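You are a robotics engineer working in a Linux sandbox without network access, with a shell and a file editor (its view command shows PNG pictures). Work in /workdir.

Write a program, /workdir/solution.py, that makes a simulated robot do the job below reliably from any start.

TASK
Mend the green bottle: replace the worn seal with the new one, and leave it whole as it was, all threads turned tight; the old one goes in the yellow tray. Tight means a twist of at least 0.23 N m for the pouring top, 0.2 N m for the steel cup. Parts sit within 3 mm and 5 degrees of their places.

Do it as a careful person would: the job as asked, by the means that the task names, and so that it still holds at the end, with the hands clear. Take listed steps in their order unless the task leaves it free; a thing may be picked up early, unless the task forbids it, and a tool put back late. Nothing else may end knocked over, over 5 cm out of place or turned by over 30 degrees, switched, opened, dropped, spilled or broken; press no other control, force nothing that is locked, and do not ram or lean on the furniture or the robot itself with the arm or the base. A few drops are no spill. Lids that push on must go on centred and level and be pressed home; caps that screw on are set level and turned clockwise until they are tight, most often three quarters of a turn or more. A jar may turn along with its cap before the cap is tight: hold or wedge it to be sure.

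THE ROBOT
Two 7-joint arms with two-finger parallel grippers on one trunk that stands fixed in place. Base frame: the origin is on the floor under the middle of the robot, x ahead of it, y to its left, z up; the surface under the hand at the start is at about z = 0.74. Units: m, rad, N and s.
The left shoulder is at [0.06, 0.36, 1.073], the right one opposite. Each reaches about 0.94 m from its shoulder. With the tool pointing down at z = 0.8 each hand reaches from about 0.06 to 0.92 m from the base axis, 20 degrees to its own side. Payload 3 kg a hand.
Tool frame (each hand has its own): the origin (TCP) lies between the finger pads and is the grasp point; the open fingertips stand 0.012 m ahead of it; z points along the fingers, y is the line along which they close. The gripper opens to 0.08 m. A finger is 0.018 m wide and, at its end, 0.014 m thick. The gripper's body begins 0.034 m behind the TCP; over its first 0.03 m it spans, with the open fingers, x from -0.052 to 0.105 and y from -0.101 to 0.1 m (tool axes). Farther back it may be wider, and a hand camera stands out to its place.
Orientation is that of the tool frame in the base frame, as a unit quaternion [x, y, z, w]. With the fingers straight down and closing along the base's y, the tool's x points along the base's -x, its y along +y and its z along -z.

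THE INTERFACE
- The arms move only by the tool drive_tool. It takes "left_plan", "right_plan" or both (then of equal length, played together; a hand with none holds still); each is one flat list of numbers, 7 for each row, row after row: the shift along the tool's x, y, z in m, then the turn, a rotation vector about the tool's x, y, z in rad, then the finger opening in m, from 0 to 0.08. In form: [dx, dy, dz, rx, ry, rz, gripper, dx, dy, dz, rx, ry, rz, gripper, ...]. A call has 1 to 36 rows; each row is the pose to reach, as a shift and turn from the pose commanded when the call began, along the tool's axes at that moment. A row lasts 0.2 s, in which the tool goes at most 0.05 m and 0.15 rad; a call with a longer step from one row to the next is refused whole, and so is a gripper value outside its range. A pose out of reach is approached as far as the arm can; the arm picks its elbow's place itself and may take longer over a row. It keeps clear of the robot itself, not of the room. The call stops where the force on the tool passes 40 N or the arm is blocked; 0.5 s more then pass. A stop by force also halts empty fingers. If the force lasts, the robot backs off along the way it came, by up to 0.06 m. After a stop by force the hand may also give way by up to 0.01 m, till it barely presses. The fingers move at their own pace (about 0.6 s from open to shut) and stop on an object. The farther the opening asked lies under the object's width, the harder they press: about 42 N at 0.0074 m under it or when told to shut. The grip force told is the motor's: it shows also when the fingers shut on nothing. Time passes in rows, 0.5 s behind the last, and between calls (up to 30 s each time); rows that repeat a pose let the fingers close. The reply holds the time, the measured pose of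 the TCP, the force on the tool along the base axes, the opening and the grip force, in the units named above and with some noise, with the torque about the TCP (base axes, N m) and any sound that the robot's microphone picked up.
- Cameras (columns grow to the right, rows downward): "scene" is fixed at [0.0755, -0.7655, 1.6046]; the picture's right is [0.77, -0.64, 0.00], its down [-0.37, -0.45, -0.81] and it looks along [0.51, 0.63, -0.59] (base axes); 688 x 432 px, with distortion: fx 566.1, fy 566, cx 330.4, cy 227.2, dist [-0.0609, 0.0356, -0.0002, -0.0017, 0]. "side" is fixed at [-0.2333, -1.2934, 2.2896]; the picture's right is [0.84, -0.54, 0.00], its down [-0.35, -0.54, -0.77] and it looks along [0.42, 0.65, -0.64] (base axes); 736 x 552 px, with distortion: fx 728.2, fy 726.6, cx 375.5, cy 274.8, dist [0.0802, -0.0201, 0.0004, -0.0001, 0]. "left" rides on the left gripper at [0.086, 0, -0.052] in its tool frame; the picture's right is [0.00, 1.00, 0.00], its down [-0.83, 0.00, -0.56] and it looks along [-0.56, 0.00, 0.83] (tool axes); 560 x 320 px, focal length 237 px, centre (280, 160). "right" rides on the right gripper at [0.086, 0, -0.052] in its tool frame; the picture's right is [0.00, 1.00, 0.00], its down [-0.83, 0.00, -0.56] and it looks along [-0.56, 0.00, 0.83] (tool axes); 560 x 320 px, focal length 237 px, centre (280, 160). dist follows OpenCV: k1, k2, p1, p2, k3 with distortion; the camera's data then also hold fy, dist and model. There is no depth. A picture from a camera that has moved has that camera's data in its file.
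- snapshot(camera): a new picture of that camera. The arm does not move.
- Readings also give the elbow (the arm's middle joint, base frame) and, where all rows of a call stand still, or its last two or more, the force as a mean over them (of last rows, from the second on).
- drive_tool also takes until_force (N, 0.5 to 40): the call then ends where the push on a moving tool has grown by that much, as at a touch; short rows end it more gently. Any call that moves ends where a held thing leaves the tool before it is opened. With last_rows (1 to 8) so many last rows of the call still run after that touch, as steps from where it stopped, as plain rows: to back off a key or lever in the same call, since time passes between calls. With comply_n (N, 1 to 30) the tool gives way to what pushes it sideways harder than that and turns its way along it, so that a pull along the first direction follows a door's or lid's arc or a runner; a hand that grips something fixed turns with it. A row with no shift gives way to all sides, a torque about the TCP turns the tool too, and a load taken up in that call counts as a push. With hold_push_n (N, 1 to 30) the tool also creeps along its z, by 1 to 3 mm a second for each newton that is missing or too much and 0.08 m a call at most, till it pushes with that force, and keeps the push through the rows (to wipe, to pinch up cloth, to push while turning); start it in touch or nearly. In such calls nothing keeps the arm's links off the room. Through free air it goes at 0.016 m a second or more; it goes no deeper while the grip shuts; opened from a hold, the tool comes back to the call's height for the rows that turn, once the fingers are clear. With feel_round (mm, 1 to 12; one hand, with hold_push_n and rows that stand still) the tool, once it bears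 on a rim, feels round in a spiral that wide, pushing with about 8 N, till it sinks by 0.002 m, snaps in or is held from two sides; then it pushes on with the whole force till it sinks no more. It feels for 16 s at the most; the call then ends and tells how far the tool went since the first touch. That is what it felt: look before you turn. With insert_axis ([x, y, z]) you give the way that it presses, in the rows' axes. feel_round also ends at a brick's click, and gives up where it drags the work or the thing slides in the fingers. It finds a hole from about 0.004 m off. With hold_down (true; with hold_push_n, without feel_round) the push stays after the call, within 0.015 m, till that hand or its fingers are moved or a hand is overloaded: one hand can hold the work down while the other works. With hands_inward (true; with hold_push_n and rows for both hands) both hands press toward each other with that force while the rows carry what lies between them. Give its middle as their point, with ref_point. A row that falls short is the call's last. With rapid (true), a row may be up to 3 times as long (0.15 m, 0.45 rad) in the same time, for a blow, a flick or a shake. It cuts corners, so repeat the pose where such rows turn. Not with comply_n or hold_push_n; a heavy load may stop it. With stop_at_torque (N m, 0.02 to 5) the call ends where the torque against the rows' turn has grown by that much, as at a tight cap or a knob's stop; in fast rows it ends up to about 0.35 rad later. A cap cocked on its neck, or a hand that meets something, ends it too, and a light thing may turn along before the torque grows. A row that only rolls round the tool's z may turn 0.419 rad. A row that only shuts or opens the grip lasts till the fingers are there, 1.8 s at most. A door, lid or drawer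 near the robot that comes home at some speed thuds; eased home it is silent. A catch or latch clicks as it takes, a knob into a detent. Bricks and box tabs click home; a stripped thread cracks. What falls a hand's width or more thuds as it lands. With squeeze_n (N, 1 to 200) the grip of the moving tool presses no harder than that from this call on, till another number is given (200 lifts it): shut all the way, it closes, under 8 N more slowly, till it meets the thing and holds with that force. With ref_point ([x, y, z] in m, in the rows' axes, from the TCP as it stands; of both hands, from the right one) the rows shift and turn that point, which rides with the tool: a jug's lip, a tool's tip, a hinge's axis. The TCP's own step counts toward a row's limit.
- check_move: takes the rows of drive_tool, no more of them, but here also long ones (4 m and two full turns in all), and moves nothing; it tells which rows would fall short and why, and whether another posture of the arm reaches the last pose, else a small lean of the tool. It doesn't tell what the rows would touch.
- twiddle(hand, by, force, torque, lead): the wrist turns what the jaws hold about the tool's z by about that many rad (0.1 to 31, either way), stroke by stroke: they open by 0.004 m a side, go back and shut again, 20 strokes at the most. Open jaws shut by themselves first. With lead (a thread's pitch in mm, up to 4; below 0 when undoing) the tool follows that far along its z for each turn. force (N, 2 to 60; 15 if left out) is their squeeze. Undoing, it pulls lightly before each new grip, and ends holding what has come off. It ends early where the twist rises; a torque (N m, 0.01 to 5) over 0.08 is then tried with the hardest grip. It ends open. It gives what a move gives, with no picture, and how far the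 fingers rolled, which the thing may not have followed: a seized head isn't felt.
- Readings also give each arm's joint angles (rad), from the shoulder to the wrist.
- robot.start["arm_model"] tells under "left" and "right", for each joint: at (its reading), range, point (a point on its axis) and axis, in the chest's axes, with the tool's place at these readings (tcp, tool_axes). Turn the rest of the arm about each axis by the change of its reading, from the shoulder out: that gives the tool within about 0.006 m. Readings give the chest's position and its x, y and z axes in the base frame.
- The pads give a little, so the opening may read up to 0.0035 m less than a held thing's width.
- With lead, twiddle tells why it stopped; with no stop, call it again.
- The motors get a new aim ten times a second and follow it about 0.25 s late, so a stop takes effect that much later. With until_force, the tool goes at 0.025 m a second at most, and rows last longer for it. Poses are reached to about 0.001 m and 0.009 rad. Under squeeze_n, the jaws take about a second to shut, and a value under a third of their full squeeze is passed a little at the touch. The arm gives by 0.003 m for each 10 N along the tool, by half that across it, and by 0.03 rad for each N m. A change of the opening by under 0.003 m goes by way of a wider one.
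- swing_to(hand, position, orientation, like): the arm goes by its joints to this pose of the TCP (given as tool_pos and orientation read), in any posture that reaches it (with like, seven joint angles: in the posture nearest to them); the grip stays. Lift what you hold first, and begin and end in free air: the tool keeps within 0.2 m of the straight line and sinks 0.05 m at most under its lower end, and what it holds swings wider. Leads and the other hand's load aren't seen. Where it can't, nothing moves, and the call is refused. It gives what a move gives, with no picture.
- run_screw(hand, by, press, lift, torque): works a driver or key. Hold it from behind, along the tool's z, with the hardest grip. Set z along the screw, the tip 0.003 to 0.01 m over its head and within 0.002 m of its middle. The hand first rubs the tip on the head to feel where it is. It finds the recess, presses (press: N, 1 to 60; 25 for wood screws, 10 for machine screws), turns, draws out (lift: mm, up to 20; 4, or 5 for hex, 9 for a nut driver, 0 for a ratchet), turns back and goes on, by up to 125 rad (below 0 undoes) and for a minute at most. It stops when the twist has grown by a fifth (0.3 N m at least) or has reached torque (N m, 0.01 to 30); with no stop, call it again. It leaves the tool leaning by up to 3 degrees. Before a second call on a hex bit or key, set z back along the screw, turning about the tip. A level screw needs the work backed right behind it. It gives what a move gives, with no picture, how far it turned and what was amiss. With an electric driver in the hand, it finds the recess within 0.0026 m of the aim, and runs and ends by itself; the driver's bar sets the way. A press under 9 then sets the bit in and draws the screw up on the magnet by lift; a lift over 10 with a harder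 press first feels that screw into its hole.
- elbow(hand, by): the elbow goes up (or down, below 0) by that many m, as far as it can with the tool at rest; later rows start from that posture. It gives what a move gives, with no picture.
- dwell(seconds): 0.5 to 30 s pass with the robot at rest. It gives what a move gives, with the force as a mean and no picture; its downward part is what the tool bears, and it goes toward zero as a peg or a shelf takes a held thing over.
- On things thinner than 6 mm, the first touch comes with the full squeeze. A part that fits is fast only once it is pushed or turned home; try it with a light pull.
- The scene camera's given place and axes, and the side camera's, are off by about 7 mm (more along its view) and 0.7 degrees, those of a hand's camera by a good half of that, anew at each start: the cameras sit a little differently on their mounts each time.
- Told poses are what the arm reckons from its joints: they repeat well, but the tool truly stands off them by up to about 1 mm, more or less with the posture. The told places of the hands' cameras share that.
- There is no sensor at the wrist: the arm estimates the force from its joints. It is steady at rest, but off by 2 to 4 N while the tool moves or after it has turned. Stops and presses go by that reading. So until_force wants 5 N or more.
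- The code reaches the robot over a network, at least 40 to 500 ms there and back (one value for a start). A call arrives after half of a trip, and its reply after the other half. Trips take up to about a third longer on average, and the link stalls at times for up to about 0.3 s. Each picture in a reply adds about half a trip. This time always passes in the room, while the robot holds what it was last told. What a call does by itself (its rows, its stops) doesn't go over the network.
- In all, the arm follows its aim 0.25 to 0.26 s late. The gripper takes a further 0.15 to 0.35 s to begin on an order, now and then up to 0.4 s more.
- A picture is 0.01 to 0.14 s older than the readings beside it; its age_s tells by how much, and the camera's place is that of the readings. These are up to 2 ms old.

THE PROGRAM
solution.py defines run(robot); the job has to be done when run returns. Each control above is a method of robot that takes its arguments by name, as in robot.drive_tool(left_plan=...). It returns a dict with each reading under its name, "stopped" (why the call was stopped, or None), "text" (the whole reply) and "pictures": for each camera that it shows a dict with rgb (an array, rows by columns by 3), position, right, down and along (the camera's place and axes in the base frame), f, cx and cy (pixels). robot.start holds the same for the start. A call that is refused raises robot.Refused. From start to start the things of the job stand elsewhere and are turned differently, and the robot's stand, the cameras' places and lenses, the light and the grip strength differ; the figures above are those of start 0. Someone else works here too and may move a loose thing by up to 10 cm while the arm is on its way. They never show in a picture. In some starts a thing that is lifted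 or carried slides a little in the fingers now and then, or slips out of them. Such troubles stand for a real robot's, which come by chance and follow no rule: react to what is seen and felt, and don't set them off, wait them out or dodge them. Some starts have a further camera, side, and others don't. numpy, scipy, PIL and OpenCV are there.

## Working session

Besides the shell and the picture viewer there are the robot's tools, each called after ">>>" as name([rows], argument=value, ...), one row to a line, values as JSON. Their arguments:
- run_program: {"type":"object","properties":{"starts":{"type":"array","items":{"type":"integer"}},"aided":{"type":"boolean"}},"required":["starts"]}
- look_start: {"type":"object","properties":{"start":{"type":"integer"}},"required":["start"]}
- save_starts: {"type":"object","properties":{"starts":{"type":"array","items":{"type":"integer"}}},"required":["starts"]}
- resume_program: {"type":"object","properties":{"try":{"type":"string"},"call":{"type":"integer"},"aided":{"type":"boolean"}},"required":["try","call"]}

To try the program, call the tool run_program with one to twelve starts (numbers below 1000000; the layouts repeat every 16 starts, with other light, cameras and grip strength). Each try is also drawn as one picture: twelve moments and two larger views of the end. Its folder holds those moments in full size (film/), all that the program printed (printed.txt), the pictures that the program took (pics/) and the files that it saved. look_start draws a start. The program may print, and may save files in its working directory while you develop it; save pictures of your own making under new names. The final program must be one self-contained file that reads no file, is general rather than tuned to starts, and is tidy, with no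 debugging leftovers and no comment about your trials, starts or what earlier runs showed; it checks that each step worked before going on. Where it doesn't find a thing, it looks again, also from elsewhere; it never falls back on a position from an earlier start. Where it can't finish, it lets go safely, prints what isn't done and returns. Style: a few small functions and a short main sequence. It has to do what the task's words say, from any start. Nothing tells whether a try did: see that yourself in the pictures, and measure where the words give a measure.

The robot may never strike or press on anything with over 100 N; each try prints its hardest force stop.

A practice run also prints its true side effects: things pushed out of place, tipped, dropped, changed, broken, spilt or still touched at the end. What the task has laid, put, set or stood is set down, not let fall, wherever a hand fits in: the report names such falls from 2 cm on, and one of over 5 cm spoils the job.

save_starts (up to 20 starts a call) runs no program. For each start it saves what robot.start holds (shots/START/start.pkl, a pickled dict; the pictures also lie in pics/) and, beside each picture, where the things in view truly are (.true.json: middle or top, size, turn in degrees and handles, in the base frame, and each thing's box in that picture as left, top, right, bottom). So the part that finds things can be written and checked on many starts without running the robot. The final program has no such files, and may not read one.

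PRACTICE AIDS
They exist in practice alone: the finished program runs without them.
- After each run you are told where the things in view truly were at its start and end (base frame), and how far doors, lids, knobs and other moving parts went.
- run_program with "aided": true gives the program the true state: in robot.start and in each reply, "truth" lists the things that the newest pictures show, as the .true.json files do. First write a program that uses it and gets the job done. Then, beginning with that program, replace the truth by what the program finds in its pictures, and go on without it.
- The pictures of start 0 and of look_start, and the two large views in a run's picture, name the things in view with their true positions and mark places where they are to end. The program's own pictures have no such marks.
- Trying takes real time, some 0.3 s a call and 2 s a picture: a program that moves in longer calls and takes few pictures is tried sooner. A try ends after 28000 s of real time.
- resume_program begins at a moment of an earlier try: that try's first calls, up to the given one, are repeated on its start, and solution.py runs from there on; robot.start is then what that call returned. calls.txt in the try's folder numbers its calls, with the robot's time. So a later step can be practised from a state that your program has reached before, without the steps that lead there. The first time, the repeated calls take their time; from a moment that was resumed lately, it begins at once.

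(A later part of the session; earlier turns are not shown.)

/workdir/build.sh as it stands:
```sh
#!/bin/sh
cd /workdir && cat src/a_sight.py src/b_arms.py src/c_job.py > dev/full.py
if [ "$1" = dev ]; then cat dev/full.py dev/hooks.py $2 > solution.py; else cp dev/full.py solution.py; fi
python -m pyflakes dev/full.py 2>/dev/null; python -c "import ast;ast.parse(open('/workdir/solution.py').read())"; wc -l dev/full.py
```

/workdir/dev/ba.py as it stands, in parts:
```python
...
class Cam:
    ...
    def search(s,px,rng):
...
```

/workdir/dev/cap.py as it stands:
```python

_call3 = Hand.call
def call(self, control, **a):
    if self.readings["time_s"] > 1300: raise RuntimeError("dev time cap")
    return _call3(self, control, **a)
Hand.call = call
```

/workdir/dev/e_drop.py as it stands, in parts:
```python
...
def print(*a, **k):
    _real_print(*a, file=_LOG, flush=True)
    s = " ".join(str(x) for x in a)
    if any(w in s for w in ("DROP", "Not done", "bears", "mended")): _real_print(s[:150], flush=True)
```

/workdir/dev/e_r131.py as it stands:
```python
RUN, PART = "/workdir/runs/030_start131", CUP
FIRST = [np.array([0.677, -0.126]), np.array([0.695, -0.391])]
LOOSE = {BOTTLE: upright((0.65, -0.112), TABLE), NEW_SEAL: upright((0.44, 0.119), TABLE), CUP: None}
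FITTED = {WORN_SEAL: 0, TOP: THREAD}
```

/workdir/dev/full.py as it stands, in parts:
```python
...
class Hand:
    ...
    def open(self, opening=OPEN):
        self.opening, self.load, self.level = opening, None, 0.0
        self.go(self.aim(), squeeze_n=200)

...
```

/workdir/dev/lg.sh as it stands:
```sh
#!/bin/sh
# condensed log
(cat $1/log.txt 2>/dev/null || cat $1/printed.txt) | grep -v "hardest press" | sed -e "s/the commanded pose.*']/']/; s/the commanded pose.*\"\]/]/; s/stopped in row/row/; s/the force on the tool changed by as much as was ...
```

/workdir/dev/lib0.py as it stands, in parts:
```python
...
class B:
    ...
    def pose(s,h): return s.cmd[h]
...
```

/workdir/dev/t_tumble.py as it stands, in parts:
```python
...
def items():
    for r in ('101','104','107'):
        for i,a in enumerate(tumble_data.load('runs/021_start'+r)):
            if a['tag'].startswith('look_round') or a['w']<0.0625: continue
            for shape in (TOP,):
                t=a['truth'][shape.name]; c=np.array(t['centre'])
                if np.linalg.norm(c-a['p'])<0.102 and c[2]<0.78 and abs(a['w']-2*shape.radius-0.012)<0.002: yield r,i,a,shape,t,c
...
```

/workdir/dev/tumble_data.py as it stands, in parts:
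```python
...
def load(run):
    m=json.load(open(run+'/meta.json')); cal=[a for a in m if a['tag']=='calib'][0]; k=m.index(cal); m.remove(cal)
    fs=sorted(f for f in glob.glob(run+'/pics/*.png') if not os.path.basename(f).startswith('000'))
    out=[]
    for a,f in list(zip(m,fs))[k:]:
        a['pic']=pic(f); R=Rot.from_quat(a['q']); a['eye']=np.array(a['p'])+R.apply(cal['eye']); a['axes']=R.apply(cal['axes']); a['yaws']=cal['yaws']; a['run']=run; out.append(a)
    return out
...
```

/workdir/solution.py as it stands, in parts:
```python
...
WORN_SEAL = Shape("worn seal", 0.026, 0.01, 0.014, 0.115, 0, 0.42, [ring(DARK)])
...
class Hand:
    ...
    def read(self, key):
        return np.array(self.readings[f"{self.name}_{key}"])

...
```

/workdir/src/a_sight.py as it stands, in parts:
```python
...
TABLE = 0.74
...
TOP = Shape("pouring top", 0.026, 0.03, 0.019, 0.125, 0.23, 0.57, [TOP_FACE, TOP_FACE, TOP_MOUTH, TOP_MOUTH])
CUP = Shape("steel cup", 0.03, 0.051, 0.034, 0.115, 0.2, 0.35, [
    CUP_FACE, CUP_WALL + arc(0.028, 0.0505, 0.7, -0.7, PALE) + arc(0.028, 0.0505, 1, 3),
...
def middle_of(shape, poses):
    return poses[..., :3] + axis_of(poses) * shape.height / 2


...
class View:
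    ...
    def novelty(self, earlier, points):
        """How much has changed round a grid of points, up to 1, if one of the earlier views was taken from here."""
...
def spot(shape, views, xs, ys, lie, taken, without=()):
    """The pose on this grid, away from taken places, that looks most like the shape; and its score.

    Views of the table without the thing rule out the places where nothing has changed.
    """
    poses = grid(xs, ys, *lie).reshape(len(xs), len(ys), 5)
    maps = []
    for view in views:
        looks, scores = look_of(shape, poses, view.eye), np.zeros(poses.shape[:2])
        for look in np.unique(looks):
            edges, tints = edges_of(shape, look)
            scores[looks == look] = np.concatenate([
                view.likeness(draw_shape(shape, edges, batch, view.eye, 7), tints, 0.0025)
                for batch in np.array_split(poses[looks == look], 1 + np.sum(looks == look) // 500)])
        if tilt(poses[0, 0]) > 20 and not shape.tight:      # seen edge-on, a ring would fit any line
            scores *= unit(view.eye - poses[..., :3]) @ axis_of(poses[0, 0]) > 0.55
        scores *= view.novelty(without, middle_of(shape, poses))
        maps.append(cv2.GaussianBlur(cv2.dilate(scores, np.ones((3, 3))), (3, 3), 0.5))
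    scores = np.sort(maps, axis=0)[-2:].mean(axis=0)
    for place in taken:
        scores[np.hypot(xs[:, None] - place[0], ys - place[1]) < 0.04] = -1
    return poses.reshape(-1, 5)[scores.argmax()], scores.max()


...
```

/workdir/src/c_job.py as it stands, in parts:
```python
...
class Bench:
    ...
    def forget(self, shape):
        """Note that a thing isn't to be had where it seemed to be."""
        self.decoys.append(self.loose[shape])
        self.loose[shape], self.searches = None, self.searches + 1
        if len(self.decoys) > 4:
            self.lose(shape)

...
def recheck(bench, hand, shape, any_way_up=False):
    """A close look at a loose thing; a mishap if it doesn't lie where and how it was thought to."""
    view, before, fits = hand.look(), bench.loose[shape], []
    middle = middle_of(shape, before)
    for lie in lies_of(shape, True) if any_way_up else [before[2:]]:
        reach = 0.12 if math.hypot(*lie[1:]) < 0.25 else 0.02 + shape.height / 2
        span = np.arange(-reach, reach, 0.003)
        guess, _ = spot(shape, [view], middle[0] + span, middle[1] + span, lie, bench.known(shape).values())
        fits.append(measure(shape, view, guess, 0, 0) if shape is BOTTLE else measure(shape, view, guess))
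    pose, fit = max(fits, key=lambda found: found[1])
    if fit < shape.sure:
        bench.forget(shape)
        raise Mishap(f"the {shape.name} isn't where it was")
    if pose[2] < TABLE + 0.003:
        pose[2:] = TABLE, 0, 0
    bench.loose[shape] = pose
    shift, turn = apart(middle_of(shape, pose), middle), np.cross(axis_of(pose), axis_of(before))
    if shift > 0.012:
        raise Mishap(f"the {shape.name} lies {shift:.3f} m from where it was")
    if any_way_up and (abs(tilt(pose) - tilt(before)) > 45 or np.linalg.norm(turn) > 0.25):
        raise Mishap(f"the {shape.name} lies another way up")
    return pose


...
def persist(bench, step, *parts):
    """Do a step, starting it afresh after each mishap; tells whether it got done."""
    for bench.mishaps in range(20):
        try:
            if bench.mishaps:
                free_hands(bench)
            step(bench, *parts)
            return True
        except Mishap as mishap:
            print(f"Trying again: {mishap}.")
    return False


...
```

```bash
cd /workdir && python - <<'E'
import json,glob,os
m=json.load(open('runs/033_start131/meta.json')); fs=sorted((f for f in glob.glob('runs/033_start131/pics/*.png') if not os.path.basename(f).startswith('000')))
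print(len(m),len(fs)); print([(os.path.basename(f),a['tag'][:20],a['t']) for a,f in zip(m,fs)][:10])
from PIL import Image
f=[f for a,f in zip(m,fs) if a['tag'].startswith('recheck')][0]
Image.open(f).resize((1120,640)).save('dev/c.png')
E
cat dev/tumble_data.py; cat dev/t_anyway2.py; cat dev/data.py | head -40
```

```text
38 38
[('248_left.png', 'look_round/survey/fi', 398.6), ('252_left.png', 'look_round/survey/fi', 401.8), ('255_left.png', 'look_round/survey/fi', 405.5), ('260_right.png', 'look_round/survey/fi', 414.9), ('263_right.png', 'look_round/survey/fi', 418.3), ('267_right.png', 'look_round/survey/fi', 422.0), ('275_right.png', 'recheck/pick/take/la', 465.3), ('285_left.png', 'look_round/survey/fi', 483.8), ('288_left.png', 'look_round/survey/fi', 487.2), ('291_left.png', 'look_round/survey/fi', 490.9)]
import json,glob,os,sys,cv2,numpy as np
sys.path.insert(0,'/workdir/dev')
from data import pic,tile
from scipy.spatial.transform import Rotation as Rot
def load(run):
    m=json.load(open(run+'/meta.json')); cal=[a for a in m if a['tag']=='calib'][0]; k=m.index(cal); m.remove(cal)
    fs=sorted(f for f in glob.glob(run+'/pics/*.png') if not os.path.basename(f).startswith('000'))
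    out=[]
    for a,f in list(zip(m,fs))[k:]:
        a['pic']=pic(f); R=Rot.from_quat(a['q']); a['eye']=np.array(a['p'])+R.apply(cal['eye']); a['axes']=R.apply(cal['axes']); a['yaws']=cal['yaws']; a['run']=run; out.append(a)
    return out
if __name__=='__main__':
    d=load(sys.argv[1]); ims=[]
    for i,a in enumerate(d):
        print(i,a['tag'],a['truth']['pouring top']['tilt'],a['truth']['steel cup']['tilt'])
    sel=[int(x) for x in sys.argv[2].split(',')]
    for i in sel:
        im=d[i]['pic']['rgb'].copy(); cv2.putText(im,str(i),(5,20),0,0.7,(255,255,255),2); ims.append(im)
    tile(ims,3,'/tmp/m.png')
import sys,time,glob; sys.path.insert(0,'/workdir/dev')
import data
from multiprocessing import Pool
exec(open('/workdir/src/a_sight.py').read()); exec(open('/workdir/src/b_arms.py').read())
np.set_printoptions(precision=3,suppress=True,linewidth=170)
def cams(run):
    out={}
    for h in('left','right'):
        sh=data.load(run,['look_round'],h)[:3]
        e=np.median([calibrate(a['pic'],CAMERA_EYE,CAMERA_AXES,OPEN) for a in sh],axis=0)
        out[h]=CAMERA_EYE+e[:3],Rotation.from_rotvec(e[3]*CAMERA_AXES[2]).apply(CAMERA_AXES)
    return out
def view(a,c): e,ax=c[a['hand']]; return View(a['pic'],a['p']+a['R'].apply(e),a['R'].apply(ax))
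SH={'steel cup':CUP,'pouring top':TOP,'new seal':NEW_SEAL,'worn seal':WORN_SEAL,'vacuum bottle':BOTTLE}
def job(run):
    c=cams(run); out=[]
    for a in data.load(run,['recheck/pick']):
        T={n:np.array(t['centre']) for n,t in a['truth'].items() if n in SH and t['centre']}
        n=min(T,key=lambda n:apart(T[n],a['p'])); shape=SH[n]
        if not shape.tight or a['p'][2]<T[n][2]+0.055: continue
        v=view(a,c); span=0.003*np.arange(-40,41); t0=time.process_time(); fits=[]
        taken=list(T.values())
        for lie in lies_of(shape,True):
            g,_=spot(shape,[v],T[n][0]+span,T[n][1]+span,lie,taken); fits.append(measure(shape,v,g))
        f=np.array([x[1] for x in fits])
        print(run[-2:],n,a['truth'][n]['tilt'],'up %.2f side %.2f down %.2f'%(f[0],f[1:-1].max(),f[-1]),'err',((middle_of(shape,fits[int(f.argmax())][0])-T[n])*1e3).round(0),'%.1fs'%(time.process_time()-t0),flush=True)
if __name__=='__main__':
    with Pool(2) as P: P.map(job,sorted(glob.glob('/workdir/runs/016_*')))
import json,os,glob,cv2,numpy as np
from scipy.spatial.transform import Rotation as Rot
np.set_printoptions(precision=4,suppress=True,linewidth=170)
def pic(path):
    d=json.load(open(path[:-4]+'.json')); d['rgb']=cv2.imread(path)[...,::-1].copy(); d['path']=path; return d
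def load(run,tags=None,hand=None):
    m=json.load(open(run+'/meta.json')); fs=sorted(f for f in glob.glob(run+'/pics/*.png') if not os.path.basename(f).startswith('000'))
    assert len(m)==len(fs),(run,len(m),len(fs))
    out=[]
    for a,f in zip(m,fs):
        if (tags is None or any(a['tag'].removeprefix('call/').startswith(t) for t in tags)) and hand in(None,a['hand']):
            a['pic']=pic(f); a['p']=np.array(a['p']); a['R']=Rot.from_quat(a['q']); out.append(a)
            if not os.environ.get('TOLD'):
                k=np.radians(34.2); A=np.array([[0,1,0],[-np.cos(k),0,-np.sin(k)],[-np.sin(k),0,np.cos(k)]])@a['R'].as_matrix().T
                a['pic'].update(position=a['p']+a['R'].apply([0.0863,0,-0.0522]),right=A[0],down=A[1],along=A[2])
    return out
def start_pic(run,hand): return pic(run+'/pics/000_%s.png'%hand)
def tile(ims,cols,path,scale=1):
    ims=[cv2.resize(i,None,fx=scale,fy=scale,interpolation=cv2.INTER_AREA if scale<1 else cv2.INTER_CUBIC) for i in ims]
    while len(ims)%cols: ims.append(np.zeros_like(ims[0]))
    cv2.imwrite(path,np.vstack([np.hstack(ims[i:i+cols]) for i in range(0,len(ims),cols)])[...,::-1])
```

View /workdir/dev/c.png

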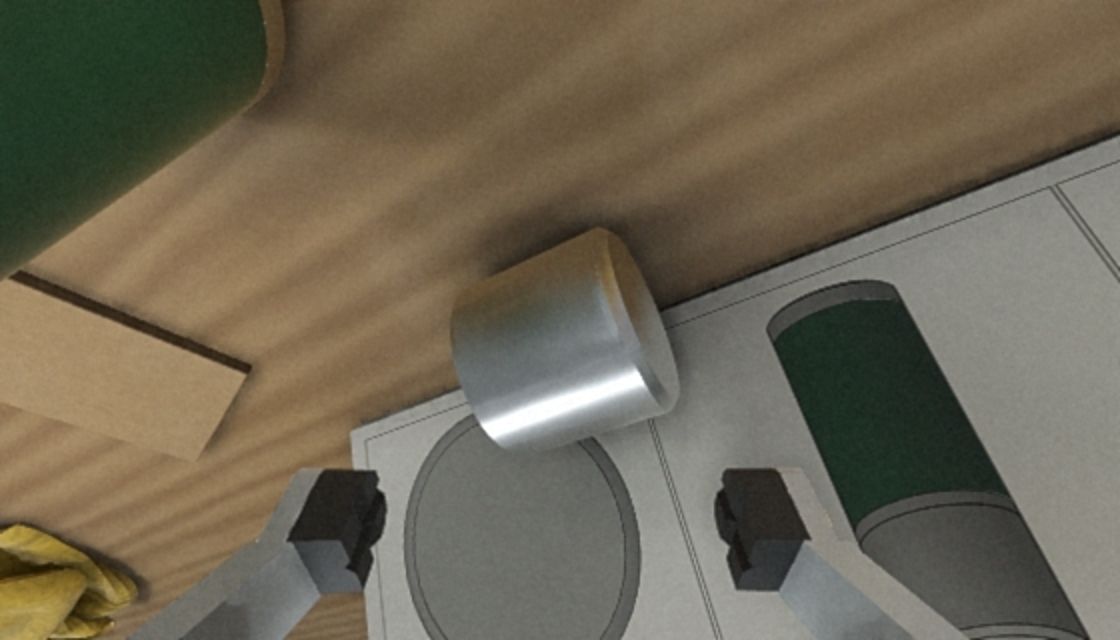

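```bash
cd /workdir && cat > dev/sub.py <<'E'
def sub(path, pairs):
    s=open(path).read()
    for a,b in pairs:
        assert s.count(a)==1,(path,a,s.count(a))
        s=s.replace(a,b)
    open(path,'w').write(s)
E
python - <<'E'
exec(open('/workdir/dev/sub.py').read())
sub('src/a_sight.py',[
('0.034, 0.115, 0.2, 0.35, [','0.034, 0.115, 0.2, 0.28, ['),
('''    for place in taken:
        scores[np.hypot(xs[:, None] - place[0], ys - place[1]) < 0.04] = -1
''','''    for place in taken:
        scores[np.linalg.norm(middles[..., :2] - place[:2], axis=2) < 0.028 + np.clip(shape.height / 2, 0.012, 0.026)] = -1
'''),
('''    maps = []
    for view in views:
        looks''','''    middles, maps = middle_of(shape, poses), []
    for view in views:
        looks'''),
('view.novelty(without, middle_of(shape, poses))','view.novelty(without, middles)'),
])
sub('src/a_sight.py',[
('''    for place in taken:
        scores[np.linalg.norm(middles[..., :2] - place[:2], axis=2) < 0.028 + np.clip(shape.height / 2, 0.012, 0.026)] = -1
''','''    least = 0.028 + np.clip(shape.height / 2, 0.012, 0.026)
    for place in taken:
        scores[np.linalg.norm(middles[..., :2] - place[:2], axis=2) < least] = -1
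''')])
sub('src/c_job.py',[
('''        self.decoys.append(self.loose[shape])
''','''        self.decoys.append(middle_of(shape, self.loose[shape]))
'''),
('''    pose, fit = max(fits, key=lambda found: found[1])
    if fit < shape.sure:
''','''    pose, fit = max(((pose, fit * (pose[2] > TABLE - 0.004)) for pose, fit in fits), key=lambda found: found[1])
    if fit < shape.sure:
'''),
])
E
grep -h " measure " runs/0{16,17,18,25,26,32}_*/log.txt runs/0{16,17,18}_*/printed.txt 2>/dev/null | python -c "
import sys,re,numpy as np,collections
D=collections.defaultdict(list)
for l in sys.stdin:
    m=re.search(r'measure (.*?) \[\s*(\S+)\s+(\S+)\s+(\S+?)\s*\] like (\S+) err \[\s*(\S+)\s+(\S+)\s+(\S+?)\s*\]',l)
    if m:
        v=[float(x) for x in m.groups()[1:]]
        if v[2]<0.75 and abs(v[4])<5 and abs(v[5])<5 and v[3]>0.4: D[m[1]].append(v[2])
for k,v in D.items(): print(k,len(v),np.sort(v)[:5])
"
./build.sh dev "dev/quiet.py dev/cap.py dev/e_resume.py dev/e_r131.py"; sed -i 's/> 1300/> 800/' solution.py
```

```text
new seal 204 [0.7383 0.7383 0.7384 0.7384 0.7385]
bottle 201 [0.74 0.74 0.74 0.74 0.74]
steel cup 142 [0.7386 0.739  0.7392 0.7392 0.7394]
pouring top 126 [0.7196 0.7363 0.7384 0.7389 0.7389]
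worn seal 108 [0.7313 0.7356 0.738  0.7386 0.7386]
1129 dev/full.py
```

>>> resume_program(try="030_start131", call=204, aided=true)

```text
start 131: the program ran to its end; ended at 759 s after 153 calls; force stops 0; side effects: none; picture: runs/034_start131/film.png
truly, at the start (base frame, m): vacuum bottle middle [0.677, -0.126, 0.808], turned -80.0 degrees; new seal middle [0.695, -0.391, 0.745], turned -71.0 degrees; steel cup middle [0.677, -0.126, 0.881], turned -80.0 degrees; scrap tray top [0.685, 0.09, 0.744], turned -87.0 degrees; seal card middle [0.716, -0.275, 0.743], turned -74.0 degrees; yellow tray middle [0.685, 0.09, 0.751], turned -87.0 degrees; leaflet middle [0.913, -0.017, 0.873], turned -95.0 degrees
truly, at the end (base frame, m): vacuum bottle middle [0.625, -0.116, 0.808], turned -82.0 degrees; new seal middle [0.44, 0.119, 0.745], turned -44.0 degrees; pouring top middle [0.625, -0.116, 0.88], turned -82.0 degrees; steel cup middle [0.389, 0.018, 0.765], turned -149.0 degrees; worn seal middle [0.625, -0.116, 0.86], turned -82.0 degrees; scrap tray top [0.687, 0.094, 0.744], turned -88.0 degrees
RESULT True [0.3894 0.0181 0.74   0.     0.    ] {'name': 'steel cup', 'centre': [0.389, 0.018, 0.765], 'size': [0.06, 0.06, 0.051], 'yaw': -149.0, 't
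```

```bash
cd /workdir; dev/lg.sh runs/034_start131 | grep -v " screw \| spot \|like 0.[012][0-7]\|like 0.[01]" | cut -c1-175 | head -90
```

```text
 384.6 find_tray [0.684 0.0911] true None
 384.6 STEP step [] cpu 5
Trying again: resumed.
 425.9 find_tray [0.6856 0.0965] true [0.687, 0.094, 0.744]
 458.6 best_grip left steel cup [ 0.78 -0.085] cost inf lean,yaw None
 458.6 best_grip right steel cup [ 0.78 -0.085] cost 2.05 lean,yaw [8.0, -34.0]
 466.2 measure steel cup [ 0.7811 -0.1065 0.77 ] like 0.32 err [ -5.9 -24.5 25.5] tilt 90.0/90
 466.2 measure steel cup [ 0.7863 -0.0563 0.77 ] like 0.31 err [-0.7 25.7 25.5] tilt 90.0/90
Trying again: the steel cup lies another way up.
 481.7 best_grip left steel cup [ 0.7811 -0.1065] cost inf lean,yaw None
 481.7 best_grip right steel cup [ 0.7811 -0.1065] cost 3.14 lean,yaw [0.0, -6.0]
 483.2 choose_azimuth 61 (bearing 23)
 492.9 measure bottle [ 0.6537 -0.113 0.74 ] like 0.69 err [-0.3 2. 0.5] tilt 0.0/0
 496.5 measure bottle [ 0.6554 -0.1148 0.74 ] like 0.59 err [1.4 0.2 0.5] tilt 0.0/0
 500.7 grip right 0.06 True w 0.0591 f 33.3
 500.7 slide_bottle [ 0.6554 -0.1148]
 502.7 ** moved pouring top [0.655, -0.116, 0.88] -> [0.625, -0.116, 0.88] tilt 0
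 502.7 ** moved worn seal [0.655, -0.116, 0.86] -> [0.625, -0.116, 0.86] tilt 0
 502.7 ++ in hand bottle [-59.7 0. 6.3] tilt 0 at [ 0.6244 -0.1171 0.8005]
 502.7 slide_bottle [ 0.6254 -0.1148]
 515.8 best_grip left steel cup [ 0.7811 -0.1065] cost inf lean,yaw None
 515.8 best_grip right steel cup [ 0.7811 -0.1065] cost 2.87 lean,yaw [0.0, -6.0]
 522.4 measure steel cup [ 0.7829 -0.0878 0.7365] like 0.30 err [-4.1 -5.8 -8. ] tilt 7.4/90
 522.4 measure steel cup [ 0.7509 -0.0799 0.77 ] like 0.28 err [-36.1 2.1 25.5] tilt 90.0/90
 522.4 measure steel cup [ 0.7865 -0.1109 0.77 ] like 0.40 err [ -0.5 -28.9 25.5] tilt 90.0/90
 522.4 measure steel cup [ 0.7874 -0.1103 0.77 ] like 0.44 err [ 0.4 -28.3 25.5] tilt 90.0/90
 522.4 measure steel cup [ 0.8003 -0.0911 0.77 ] like 0.30 err [13.3 -9.1 25.5] tilt 90.0/90
 522.4 measure steel cup [ 0.8012 -0.0891 0.77 ] like 0.34 err [14.2 -7.1 25.5] tilt 90.0/90
 522.4 measure steel cup [ 0.7992 -0.0631 0.77 ] like 0.31 err [12.2 18.9 25.5] tilt 90.0/90
 522.4 measure steel cup [ 0.7929 -0.0596 0.77 ] like 0.42 err [ 5.9 22.4 25.5] tilt 90.0/90
 522.4 measure steel cup [ 0.7872 -0.0549 0.77 ] like 0.29 err [ 0.2 27.1 25.5] tilt 90.0/90
 522.4 measure steel cup [ 0.7809 -0.0849 0.791 ] like 0.28 err [-6.1 -2.9 46.5] tilt 180.0/90
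 535.2 grip right 0.051 True w 0.0505 f 22.7
 536.5 ++ in hand steel cup [ 4.7 0.5 49.7] tilt 90 at [ 0.7895 -0.0848 0.8332]
 541.4 ++ in hand steel cup [15.8 -1.6 48.6] tilt 92 at [0.4397 0.1999 0.8331]
 543.0 ++ in hand steel cup [ 3.9 -1. 51.3] tilt 93 at [0.4417 0.2289 0.8048]
 545.1 >> right ['row 7 (right hand): FORCE'] F [-0.9 0. 0.7] p [0.4409 0.23 0.7963]
 550.1 measure steel cup [0.4466 0.2219 0.7414] like 0.41 err [ 2.6 -6.1 -3.1] tilt 2.6/90
 550.1 measure steel cup [0.4193 0.2295 0.77 ] like 0.51 err [-24.7 1.5 25.5] tilt 90.0/90
 550.1 measure steel cup [0.4168 0.2235 0.77 ] like 0.41 err [-27.2 -4.5 25.5] tilt 90.0/90
 550.1 measure steel cup [0.4428 0.1923 0.77 ] like 0.30 err [ -1.2 -35.7 25.5] tilt 90.0/90
 550.1 measure steel cup [0.4446 0.19 0.77 ] like 0.30 err [ 0.6 -38. 25.5] tilt 90.0/90
 550.1 measure steel cup [0.4506 0.1928 0.77 ] like 0.29 err [ 6.6 -35.2 25.5] tilt 90.0/90
 550.1 measure steel cup [0.4732 0.2274 0.77 ] like 0.34 err [29.2 -0.6 25.5] tilt 90.0/90
 550.1 measure steel cup [0.4711 0.2312 0.77 ] like 0.58 err [27.1 3.2 25.5] tilt 90.0/90
 550.1 measure steel cup [0.4646 0.234 0.77 ] like 0.34 err [20.6 6. 25.5] tilt 90.0/90
 550.1 measure steel cup [0.452 0.2462 0.77 ] like 0.33 err [ 8. 18.2 25.5] tilt 90.0/90
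 550.1 measure steel cup [0.45 0.243 0.77 ] like 0.38 err [ 6. 15. 25.5] tilt 90.0/90
 550.1 measure steel cup [0.4414 0.2413 0.77 ] like 0.33 err [-2.6 13.3 25.5] tilt 90.0/90
 550.1 measure steel cup [0.4241 0.2356 0.77 ] like 0.37 err [-19.9 7.6 25.5] tilt 90.0/90
 550.1 measure steel cup [0.4466 0.2218 0.791 ] like 0.37 err [ 2.6 -6.2 46.5] tilt 180.0/90
Trying again: the steel cup lies another way up.
 567.4 best_grip left steel cup [0.4711 0.2312] cost 0.80 lean,yaw [26.0, -7.0]
 567.4 best_grip right steel cup [0.4711 0.2312] cost 0.66 lean,yaw [26.0, 0.0]
 573.0 measure steel cup [0.4965 0.2167 0.7309] like 0.35 err [ 52.5 -11.3 -13.6] tilt 18.8/90
 573.0 measure steel cup [0.4191 0.228 0.77 ] like 0.40 err [-24.9 -0. 25.5] tilt 90.0/90
 573.0 measure steel cup [0.4256 0.222 0.77 ] like 0.29 err [-18.4 -6. 25.5] tilt 90.0/90
 573.0 measure steel cup [0.4707 0.2266 0.77 ] like 0.32 err [26.7 -1.4 25.5] tilt 90.0/90
 573.0 measure steel cup [0.4705 0.2294 0.77 ] like 0.55 err [26.5 1.4 25.5] tilt 90.0/90
 573.0 measure steel cup [0.4703 0.2315 0.77 ] like 0.47 err [26.3 3.5 25.5] tilt 90.0/90
Trying again: the fingers didn't get round the steel cup.
 595.4 best_grip left steel cup [0.4705 0.2294] cost 1.77 lean,yaw [26.0, -173.0]
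 595.4 best_grip right steel cup [0.4705 0.2294] cost 1.47 lean,yaw [26.0, 180.0]
 605.5 measure steel cup [0.3733 0.1231 0.7385] like 0.32 err [ -70.7 -104.9 -6. ] tilt 3.2/90
 605.5 measure steel cup [0.416 0.2275 0.77 ] like 0.47 err [-28. -0.5 25.5] tilt 90.0/90
 605.5 measure steel cup [0.4453 0.213 0.77 ] like 0.33 err [ 1.3 -15. 25.5] tilt 90.0/90
 605.5 measure steel cup [0.445 0.2029 0.77 ] like 0.32 err [ 1. -25.1 25.5] tilt 90.0/90
 605.5 measure steel cup [0.4695 0.2193 0.77 ] like 0.33 err [25.5 -8.7 25.5] tilt 90.0/90
 605.5 measure steel cup [0.4705 0.229 0.77 ] like 0.48 err [26.5 1. 25.5] tilt 90.0/90
 605.5 measure steel cup [0.4687 0.2301 0.77 ] like 0.40 err [24.7 2.1 25.5] tilt 90.0/90
 605.5 measure steel cup [0.4568 0.2588 0.77 ] like 0.29 err [12.8 30.8 25.5] tilt 90.0/90
 605.5 measure steel cup [0.4391 0.2493 0.77 ] like 0.31 err [-4.9 21.3 25.5] tilt 90.0/90
 619.2 grip left 0.06 True w 0.0597 f 21.9
 620.5 ++ in hand steel cup [10.7 -0.5 30.2] tilt 90 at [0.4657 0.231 0.8113]
 628.4 ++ in hand steel cup [-22.3 -0.2 20.5] tilt 174 at [0.3892 0.0154 0.8022]
 632.8 ++ in hand steel cup [-22.4 -0.3 20.9] tilt 177 at [0.3895 0.0141 0.7716]
 632.8 >> left ['row 18 (left hand): FORCE'] F [ 0. 0. -0.3] p [0.3895 0.0141 0.7716]
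 639.6 measure steel cup [0.3874 0.0168 0.7426] like 0.71 err [-1.6 -3.2 3.1] tilt 4.2/180
 639.6 measure steel cup [0.3618 0.0104 0.77 ] like 0.49 err [-27.2 -9.6 30.5] tilt 90.0/180
 639.6 measure steel cup [ 0.3694 -0.0003 0.77 ] like 0.45 err [-19.6 -20.3 30.5] tilt 90.0/180
 639.6 measure steel cup [ 0.3819 -0.0015 0.77 ] like 0.39 err [ -7.1 -21.5 30.5] tilt 90.0/180
 639.6 measure steel cup [ 0.383 -0.0024 0.77 ] like 0.40 err [ -6. -22.4 30.5] tilt 90.0/180
 639.6 measure steel cup [ 0.3949 -0.0021 0.77 ] like 0.39 err [ 5.9 -22.1 30.5] tilt 90.0/180
 639.6 measure steel cup [0.4081 0.0013 0.77 ] like 0.46 err [ 19.1 -18.7 30.5] tilt 90.0/180
 639.6 measure steel cup [0.4127 0.0076 0.77 ] like 0.49 err [ 23.7 -12.4 30.5] tilt 90.0/180
 639.6 measure steel cup [0.414 0.02 0.77 ] like 0.43 err [25. 0. 30.5] tilt 90.0/180
 639.6 measure steel cup [0.3962 0.0262 0.77 ] like 0.32 err [ 7.2 6.2 30.5] tilt 90.0/180
 639.6 measure steel cup [0.3844 0.0268 0.77 ] like 0.34 err [-4.6 6.8 30.5] tilt 90.0/180
 639.6 measure steel cup [0.3823 0.0478 0.77 ] like 0.32 err [-6.7 27.8 30.5] tilt 90.0/180
 639.6 measure steel cup [0.3619 0.0236 0.77 ] like 0.40 err [-27.1 3.6 30.5] tilt 90.0/180
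```

```bash
cd /workdir && dev/lg.sh runs/034_start131 | awk '($1>573 && $1<600) || $1>639.7 || /Trying|RESULT/' | grep -v " screw \| spot \|like 0.[0123]" | cut -c1-175; python - <<'E'
import json,glob,os
from PIL import Image, ImageDraw
m=json.load(open('runs/034_start131/meta.json')); fs=sorted((f for f in glob.glob('runs/034_start131/pics/*.png') if not os.path.basename(f).startswith('000')))
sel=[(a,f) for a,f in zip(m,fs) if a['tag'].startswith('recheck') and 'hold_b' not in a['tag']][1:10]
W=Image.new('RGB',(1680,960))
for i,(a,f) in enumerate(sel):
    im=Image.open(f).convert('RGB'); ImageDraw.Draw(im).text((3,3),'%s %s tilt %s'%(a['t'],a['hand'],a['truth']['steel cup']['tilt']),fill=(255,0,0)); W.paste(im,((i%3)*560,(i//3)*320))
W.save('dev/c.png')
E
```

```text
Trying again: resumed.
Trying again: the steel cup lies another way up.
Trying again: the steel cup lies another way up.
Trying again: the fingers didn't get round the steel cup.
 595.4 best_grip left steel cup [0.4705 0.2294] cost 1.77 lean,yaw [26.0, -173.0]
 595.4 best_grip right steel cup [0.4705 0.2294] cost 1.47 lean,yaw [26.0, 180.0]
Trying again: the steel cup lies another way up.
 655.8 best_grip left steel cup [0.3894 0.0203] cost 0.45 lean,yaw [26.0, -51.0]
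 655.8 best_grip right steel cup [0.3894 0.0203] cost 0.24 lean,yaw [26.0, 99.0]
 662.2 measure steel cup [0.39 0.0192 0.7414] like 0.77 err [ 1. -0.8 1.9] tilt 1.4/180
 662.2 measure steel cup [0.3889 0.0196 0.791 ] like 0.83 err [-0.1 -0.4 51.5] tilt 180.0/180
 676.5 grip left 0.06 True w 0.0591 f 22.9
 677.8 ++ in hand steel cup [10.5 0.1 29.2] tilt 180 at [0.3756 0.0354 0.8074]
 684.4 ++ in hand steel cup [-21.8 -0.2 20.5] tilt 96 at [0.3901 0.0151 0.8008]
 688.3 ++ in hand steel cup [-22.6 -0.5 19.8] tilt 93 at [0.3904 0.0151 0.7751]
 688.3 >> left ['row 16 (left hand): FORCE'] F [ 0.2 -1.3 -2.3] p [0.3904 0.0151 0.7751]
 694.7 measure steel cup [0.3895 0.0044 0.7373] like 0.46 err [ 1.5 -12.6 -7.2] tilt 2.6/90
 694.7 measure steel cup [ 0.3629 -0.0008 0.77 ] like 0.44 err [-25.1 -17.8 25.5] tilt 90.0/90
 694.7 measure steel cup [ 0.3858 -0.0074 0.77 ] like 0.48 err [ -2.2 -24.4 25.5] tilt 90.0/90
Trying again: the steel cup lies another way up.
 711.0 best_grip left steel cup [ 0.3858 -0.0074] cost 1.03 lean,yaw [26.0, -98.0]
 711.0 best_grip right steel cup [ 0.3858 -0.0074] cost 1.22 lean,yaw [26.0, 82.0]
 717.9 measure steel cup [ 0.3857 -0.0051 0.77 ] like 0.53 err [ -2.3 -22.1 25.5] tilt 90.0/90
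 731.1 grip left 0.06 True w 0.0587 f 22.7
 732.5 ++ in hand steel cup [ 7.7 -0.3 30.2] tilt 90 at [0.3903 0.04 0.8111]
 738.2 ++ in hand steel cup [-25.1 0.1 21.2] tilt 6 at [0.3897 0.0151 0.8 ]
 742.0 ++ in hand steel cup [-24.7 0.5 21.4] tilt 4 at [0.3896 0.0139 0.7748]
 742.0 >> left ['row 15 (left hand): FORCE'] F [-1.3 -3. -0.5] p [0.3896 0.0139 0.7748]
 748.4 measure steel cup [0.3894 0.0181 0.7397] like 0.74 err [0.4 0.1 0.2] tilt 0.1/0
 748.4 measure steel cup [0.3619 0.0141 0.77 ] like 0.44 err [-27.1 -3.9 30.5] tilt 90.0/0
 748.4 measure steel cup [0.3683 0.0038 0.77 ] like 0.42 err [-20.7 -14.2 30.5] tilt 90.0/0
 748.4 measure steel cup [0.4095 0.0021 0.77 ] like 0.46 err [ 20.5 -15.9 30.5] tilt 90.0/0
 748.4 measure steel cup [0.4123 0.0058 0.77 ] like 0.44 err [ 23.3 -12.2 30.5] tilt 90.0/0
 748.4 measure steel cup [0.4167 0.0195 0.77 ] like 0.40 err [27.7 1.5 30.5] tilt 90.0/0
 748.4 measure steel cup [0.3621 0.02 0.77 ] like 0.46 err [-26.9 2. 30.5] tilt 90.0/0
 748.4 measure steel cup [0.3895 0.0193 0.791 ] like 0.66 err [ 0.5 1.3 51.5] tilt 180.0/0
RESULT True [0.3894 0.0181 0.74 0. 0. ] {'name': 'steel cup', 'centre': [0.389, 0.018, 0.765], 'size': [0.06, 0.06, 0.051], 'yaw': -149.0, 'tilt': 0, 'foot_top_z': [0.74, 0.79
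 748.4 STEP stand_clear [] cpu 103
```

View /workdir/dev/c.png

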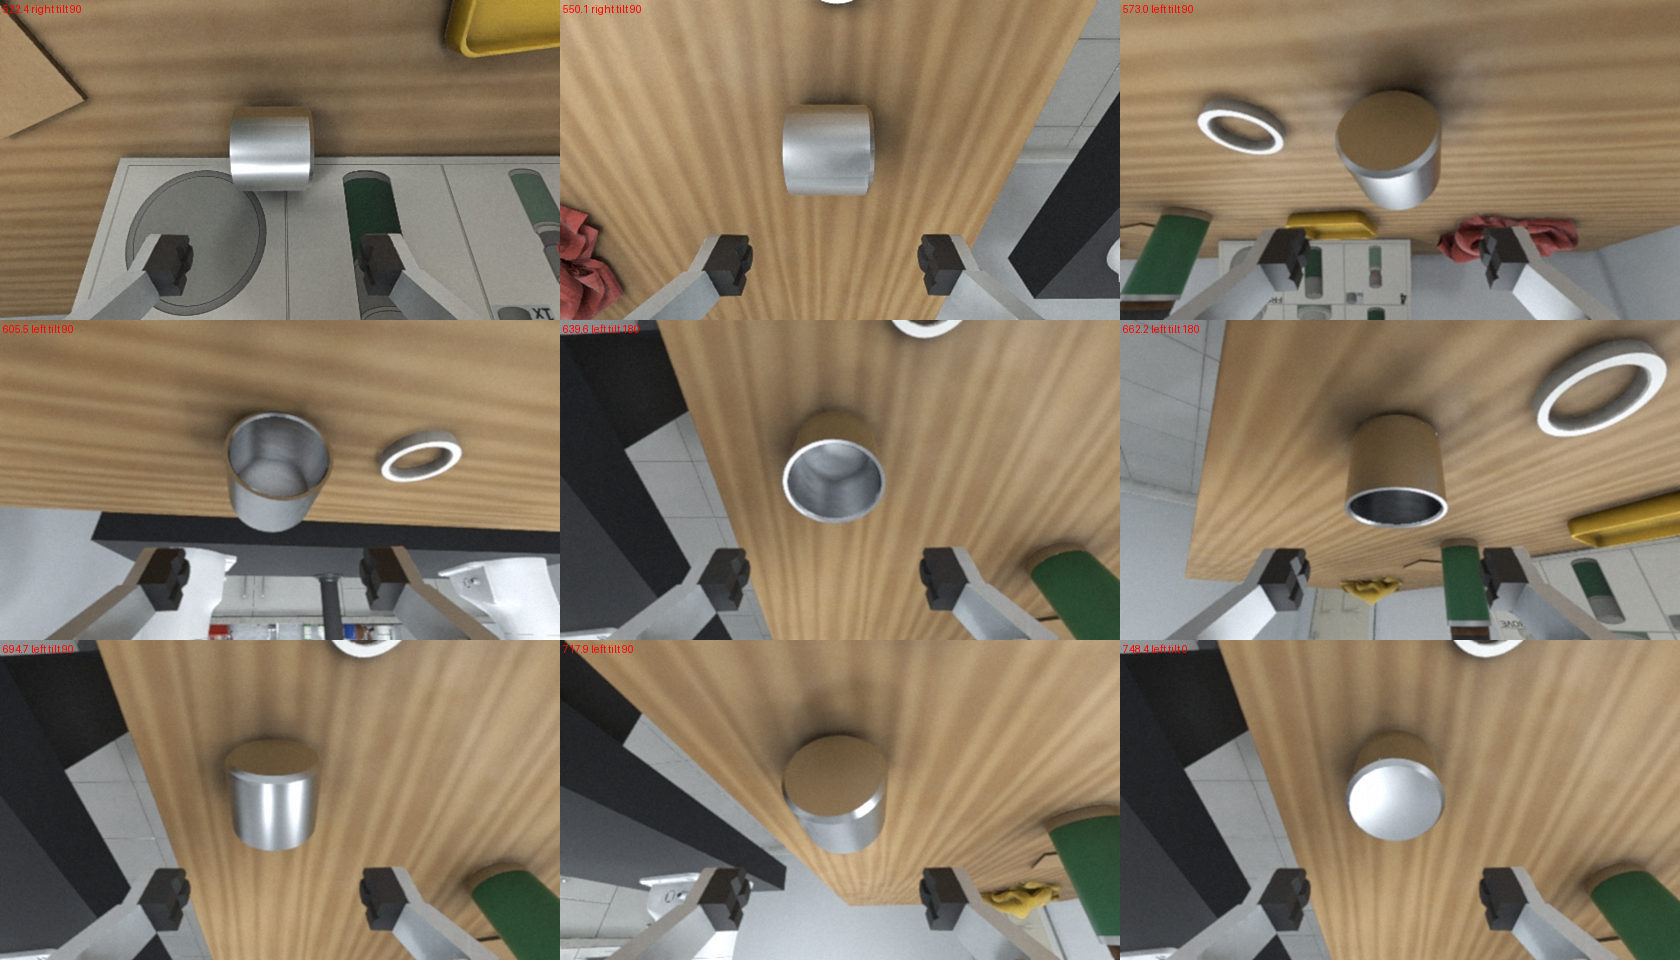

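```bash
cd /workdir && python - <<'E'
exec(open('/workdir/dev/sub.py').read())
sub('src/c_job.py',[
('''    pose, fit = max(((pose, fit * (pose[2] > TABLE - 0.004)) for pose, fit in fits), key=lambda found: found[1])
''','''    fits = [(pose, fit if pose[2] > TABLE - 0.004 else 0.7 * fit) for pose, fit in fits]    # none lies in the table
    pose, fit = max(fits, key=lambda found: found[1])
'''),
('for bench.mishaps in range(20):','for bench.mishaps in range(30):'),
])
E
sed -e 's/^SALT, MAXDROPS = .*/SALT, MAXDROPS = "c", 3/' -e 's/^PDROP = .*/PDROP = {"new seal": 0.1, "worn seal": 0.0, "pouring top": 0.9, "steel cup": 0.9}/' dev/e_drop.py > dev/e_drop2.py
cat >> dev/e_drop2.py <<'E'
_regrip = regrip
def regrip(bench, part, yaw, squeeze):
    global TABLE
    low = part is WORN_SEAL and not bench.mishaps
    TABLE = 0.74 - 0.0035 * low
    try: return _regrip(bench, part, yaw, squeeze)
    finally: TABLE = 0.74
E
./build.sh dev "dev/e_drop2.py dev/cap.py"; sed -i 's/> 1300/> 1500/' solution.py
```

```text
1130 dev/full.py
```

>>> run_program(starts=[100,103,110,131], aided=true)

```text
start 100: the program crashed; ended at 1527 s after 641 calls; force stops 0; side effects: none; picture: runs/035_start100/film.png
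truly, at the start (base frame, m): vacuum bottle middle [0.565, -0.084, 0.808], turned -72.0 degrees; new seal middle [0.684, -0.124, 0.745], turned -178.0 degrees; steel cup middle [0.565, -0.084, 0.881], turned -72.0 degrees; scrap tray top [0.698, -0.013, 0.744], turned -176.0 degrees; seal card middle [0.692, -0.229, 0.743], turned -93.0 degrees; yellow baby t-shirt middle [0.723, -0.529, 0.763], its own corners (two of the hem, then the upper outer ends) [[0.779, -0.578, 0.775], [0.627, -0.58, 0.742], [0.709, -0.434, 0.741], [0.798, -0.561, 0.767]], the middle of its top edge [0.79, -0.575, 0.742], 25% lying open; yellow tray middle [0.698, -0.013, 0.751], turned -176.0 degrees
truly, at the end (base frame, m): vacuum bottle middle [0.477, -0.104, 0.808], turned -73.0 degrees; new seal middle [0.439, 0.121, 0.745], turned 138.0 degrees; pouring top middle [0.429, 0.411, 0.766], turned -88.0 degrees; steel cup middle [0.491, 0.219, 0.765], turned 125.0 degrees; worn seal middle [0.477, -0.104, 0.86], turned -74.0 degrees; scrap tray top [0.702, -0.015, 0.744], turned -178.0 degrees; yellow baby t-shirt middle [0.723, -0.529, 0.763], its own corners (two of the hem, then the upper outer ends) [[0.779, -0.578, 0.775], [0.627, -0.58, 0.742], [0.709, -0.434, 0.741], [0.798, -0.561, 0.767]], the middle of its top edge [0.79, -0.575, 0.742], 25% lying open; red baby t-shirt middle [0.723, 0.417, 0.76], its own corners (two of the hem, then the upper outer ends) [[0.679, 0.438, 0.741], [0.711, 0.435, 0.742], [0.661, 0.448, 0.743], [0.754, 0.363, 0.741]], the middle of its top edge [0.73, 0.486, 0.742], 28% lying open
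 161.2 DROP steel cup row 1 / 13 from [ 0.5671 -0.0831  0.9357] at [0.5192 0.0338 0.9598] -> [0.387, 0.389, 0.77] tilt 90
 346.6 DROP pouring top row 3 / 12 from [ 0.5668 -0.085   0.9311] at [0.5548 0.0549 0.9593] -> [0.663, 0.132, 0.755] tilt 180
Traceback (most recent call last):
  File "solution.py", line 1124, in run
    if not persist(bench, *step):
           ~~~~~~~^^^^^^^^^^^^^^
  File "solution.py", line 1196, in persist
    return _persist(bench, step, *parts)
  File "solution.py", line 1101, in persist
    free_hands(bench)
    ~~~~~~~~~~^^^^^^^
  File "solution.py", line 1093, in free_hands
    hand.go(raised(hand.aim()), step=0.02)
    ~~~~~~~^^^^^^^^^^^^^^^^^^^^^^^^^^^^^^^
  File "solution.py", line 405, in go
    stopped = self.call("drive_tool", **{f"{self.name}_plan": plan}, **options)
  File "solution.py", line 1235, in call
    if self.readings["time_s"] > 1500: raise RuntimeError("dev time cap")
                                       ^^^^^^^^^^^^^^^^^^^^^^^^^^^^^^^^^^
RuntimeError: dev time cap

start 103: the program ran to its end; ended at 848 s after 454 calls; force stops 0; side effects: none; picture: runs/035_start103/film.png
truly, at the start (base frame, m): vacuum bottle middle [0.741, 0.053, 0.808], turned -50.0 degrees; new seal middle [0.583, -0.045, 0.745], turned -92.0 degrees; steel cup middle [0.741, 0.053, 0.881], turned -50.0 degrees; scrap tray top [0.662, 0.213, 0.744], turned -84.0 degrees; yellow tray middle [0.662, 0.213, 0.751], turned -84.0 degrees; seal card middle [0.67, -0.161, 0.743], turned -116.0 degrees; red baby t-shirt middle [0.723, 0.517, 0.76], its own corners (two of the hem, then the upper outer ends) [[0.679, 0.538, 0.741], [0.711, 0.534, 0.742], [0.661, 0.547, 0.743], [0.754, 0.463, 0.741]], the middle of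 its top edge [0.731, 0.586, 0.742], 28% lying open; leaflet middle [0.909, 0.06, 0.873], turned -86.0 degrees
truly, at the end (base frame, m): vacuum bottle middle [0.74, 0.053, 0.808], turned -61.0 degrees; new seal middle [0.74, 0.053, 0.86], turned -135.0 degrees; steel cup middle [0.74, 0.053, 0.881], turned -28.0 degrees; worn seal middle [0.663, 0.212, 0.749], turned -75.0 degrees; scrap tray top [0.662, 0.213, 0.744], turned -84.0 degrees; leaflet middle [0.909, 0.06, 0.873], turned -86.0 degrees; seal card middle [0.67, -0.161, 0.743], turned -116.0 degrees; yellow tray middle [0.662, 0.213, 0.751], turned -84.0 degrees; red baby t-shirt middle [0.723, 0.517, 0.76], its own corners (two of the hem, then the upper outer ends) [[0.679, 0.538, 0.741], [0.711, 0.534, 0.742], [0.661, 0.547, 0.743], [0.754, 0.463, 0.741]], the middle of its top edge [0.731, 0.586, 0.742], 28% lying open
 168.6 DROP steel cup row 6 / 15 from [0.7407 0.0525 0.9359] at [0.4935 0.2743 0.9601] -> [0.545, 0.229, 0.765] tilt 0
 507.0 DROP pouring top row 4 / 13 from [0.5202 0.1405 0.799 ] at [0.6144 0.1008 0.9597] -> [0.563, 0.127, 0.755] tilt 0
The pouring top bears a twist of 0.46 N m.
The steel cup bears a twist of 0.57 N m.
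The bottle is mended.

start 110: the program ran to its end; ended at 946 s after 548 calls; force stops 0; side effects: none; picture: runs/035_start110/film.png
truly, at the start (base frame, m): vacuum bottle middle [0.751, -0.073, 0.808], turned -109.0 degrees; new seal middle [0.686, -0.234, 0.75], turned -24.0 degrees; steel cup middle [0.751, -0.073, 0.881], turned -109.0 degrees; scrap tray top [0.775, 0.1, 0.744], turned 14.0 degrees; yellow tray middle [0.775, 0.1, 0.751], turned 14.0 degrees; seal card middle [0.736, -0.229, 0.743], turned -97.0 degrees
truly, at the end (base frame, m): vacuum bottle middle [0.749, -0.073, 0.808], turned -106.0 degrees; new seal middle [0.75, -0.073, 0.86], turned 49.0 degrees; steel cup middle [0.749, -0.073, 0.881], turned -50.0 degrees; worn seal middle [0.773, 0.101, 0.749], turned -21.0 degrees; scrap tray top [0.775, 0.1, 0.744], turned 14.0 degrees; seal card middle [0.736, -0.229, 0.743], turned -97.0 degrees; yellow tray middle [0.775, 0.1, 0.751], turned 14.0 degrees; leaflet middle [0.99, -0.002, 0.873], turned -91.0 degrees; yellow baby t-shirt middle [0.823, -0.48, 0.763], its own corners (two of the hem, then the upper outer ends) [[0.879, -0.528, 0.775], [0.727, -0.53, 0.742], [0.809, -0.384, 0.741], [0.898, -0.511, 0.767]], the middle of its top edge [0.889, -0.525, 0.742], 25% lying open
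 153.0 DROP steel cup row 1 / 10 from [ 0.7    -0.0505  0.9358] at [0.6098 0.0453 0.9594] -> [0.658, 0.01, 0.77] tilt 169
 412.8 DROP pouring top row 1 / 14 from [ 0.6964 -0.0519  0.9311] at [0.6041 0.042  0.9602] -> [0.623, 0.042, 0.755] tilt 0
 653.9 DROP pouring top row 2 / 15 from [0.4202 0.2297 0.7986] at [0.449  0.1968 0.9608] -> [0.424, 0.255, 0.755] tilt 0
The pouring top bears a twist of 0.55 N m.
The steel cup bears a twist of 0.51 N m.
The bottle is mended.

start 131: the program crashed; ended at 1513 s after 675 calls; force stops 0; side effects: flask top on the floor; picture: runs/035_start131/film.png
truly, at the start (base frame, m): vacuum bottle middle [0.677, -0.126, 0.808], turned -80.0 degrees; new seal middle [0.695, -0.391, 0.745], turned -71.0 degrees; steel cup middle [0.677, -0.126, 0.881], turned -80.0 degrees; scrap tray top [0.685, 0.09, 0.744], turned -87.0 degrees; seal card middle [0.716, -0.275, 0.743], turned -74.0 degrees; yellow tray middle [0.685, 0.09, 0.751], turned -87.0 degrees; leaflet middle [0.913, -0.017, 0.873], turned -95.0 degrees
truly, at the end (base frame, m): vacuum bottle middle [0.651, -0.12, 0.808], turned -83.0 degrees; new seal middle [0.399, 0.079, 0.745], turned 67.0 degrees; steel cup middle [0.51, 0.1, 0.765], turned 31.0 degrees; worn seal middle [0.651, -0.12, 0.86], turned -83.0 degrees; scrap tray top [0.685, 0.09, 0.744], turned -87.0 degrees
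 261.0 DROP steel cup row 7 / 11 from [ 0.659  -0.1167  0.9356] at [0.5107 0.1003 0.843 ] -> [0.49, 0.107, 0.765] tilt 0
 509.9 DROP pouring top row 6 / 14 from [ 0.6513 -0.1187  0.931 ] at [0.4186 0.1546 0.961 ] -> [-0.094, 0.261, 0.015] tilt 180
Traceback (most recent call last):
  File "solution.py", line 1124, in run
    if not persist(bench, *step):
           ~~~~~~~^^^^^^^^^^^^^^
  File "solution.py", line 1196, in persist
    return _persist(bench, step, *parts)
  File "solution.py", line 1101, in persist
    free_hands(bench)
    ~~~~~~~~~~^^^^^^^
  File "solution.py", line 1093, in free_hands
    hand.go(raised(hand.aim()), step=0.02)
    ~~~~~~~^^^^^^^^^^^^^^^^^^^^^^^^^^^^^^^
  File "solution.py", line 405, in go
    stopped = self.call("drive_tool", **{f"{self.name}_plan": plan}, **options)
  File "solution.py", line 1235, in call
    if self.readings["time_s"] > 1500: raise RuntimeError("dev time cap")
                                       ^^^^^^^^^^^^^^^^^^^^^^^^^^^^^^^^^^
RuntimeError: dev time cap
```

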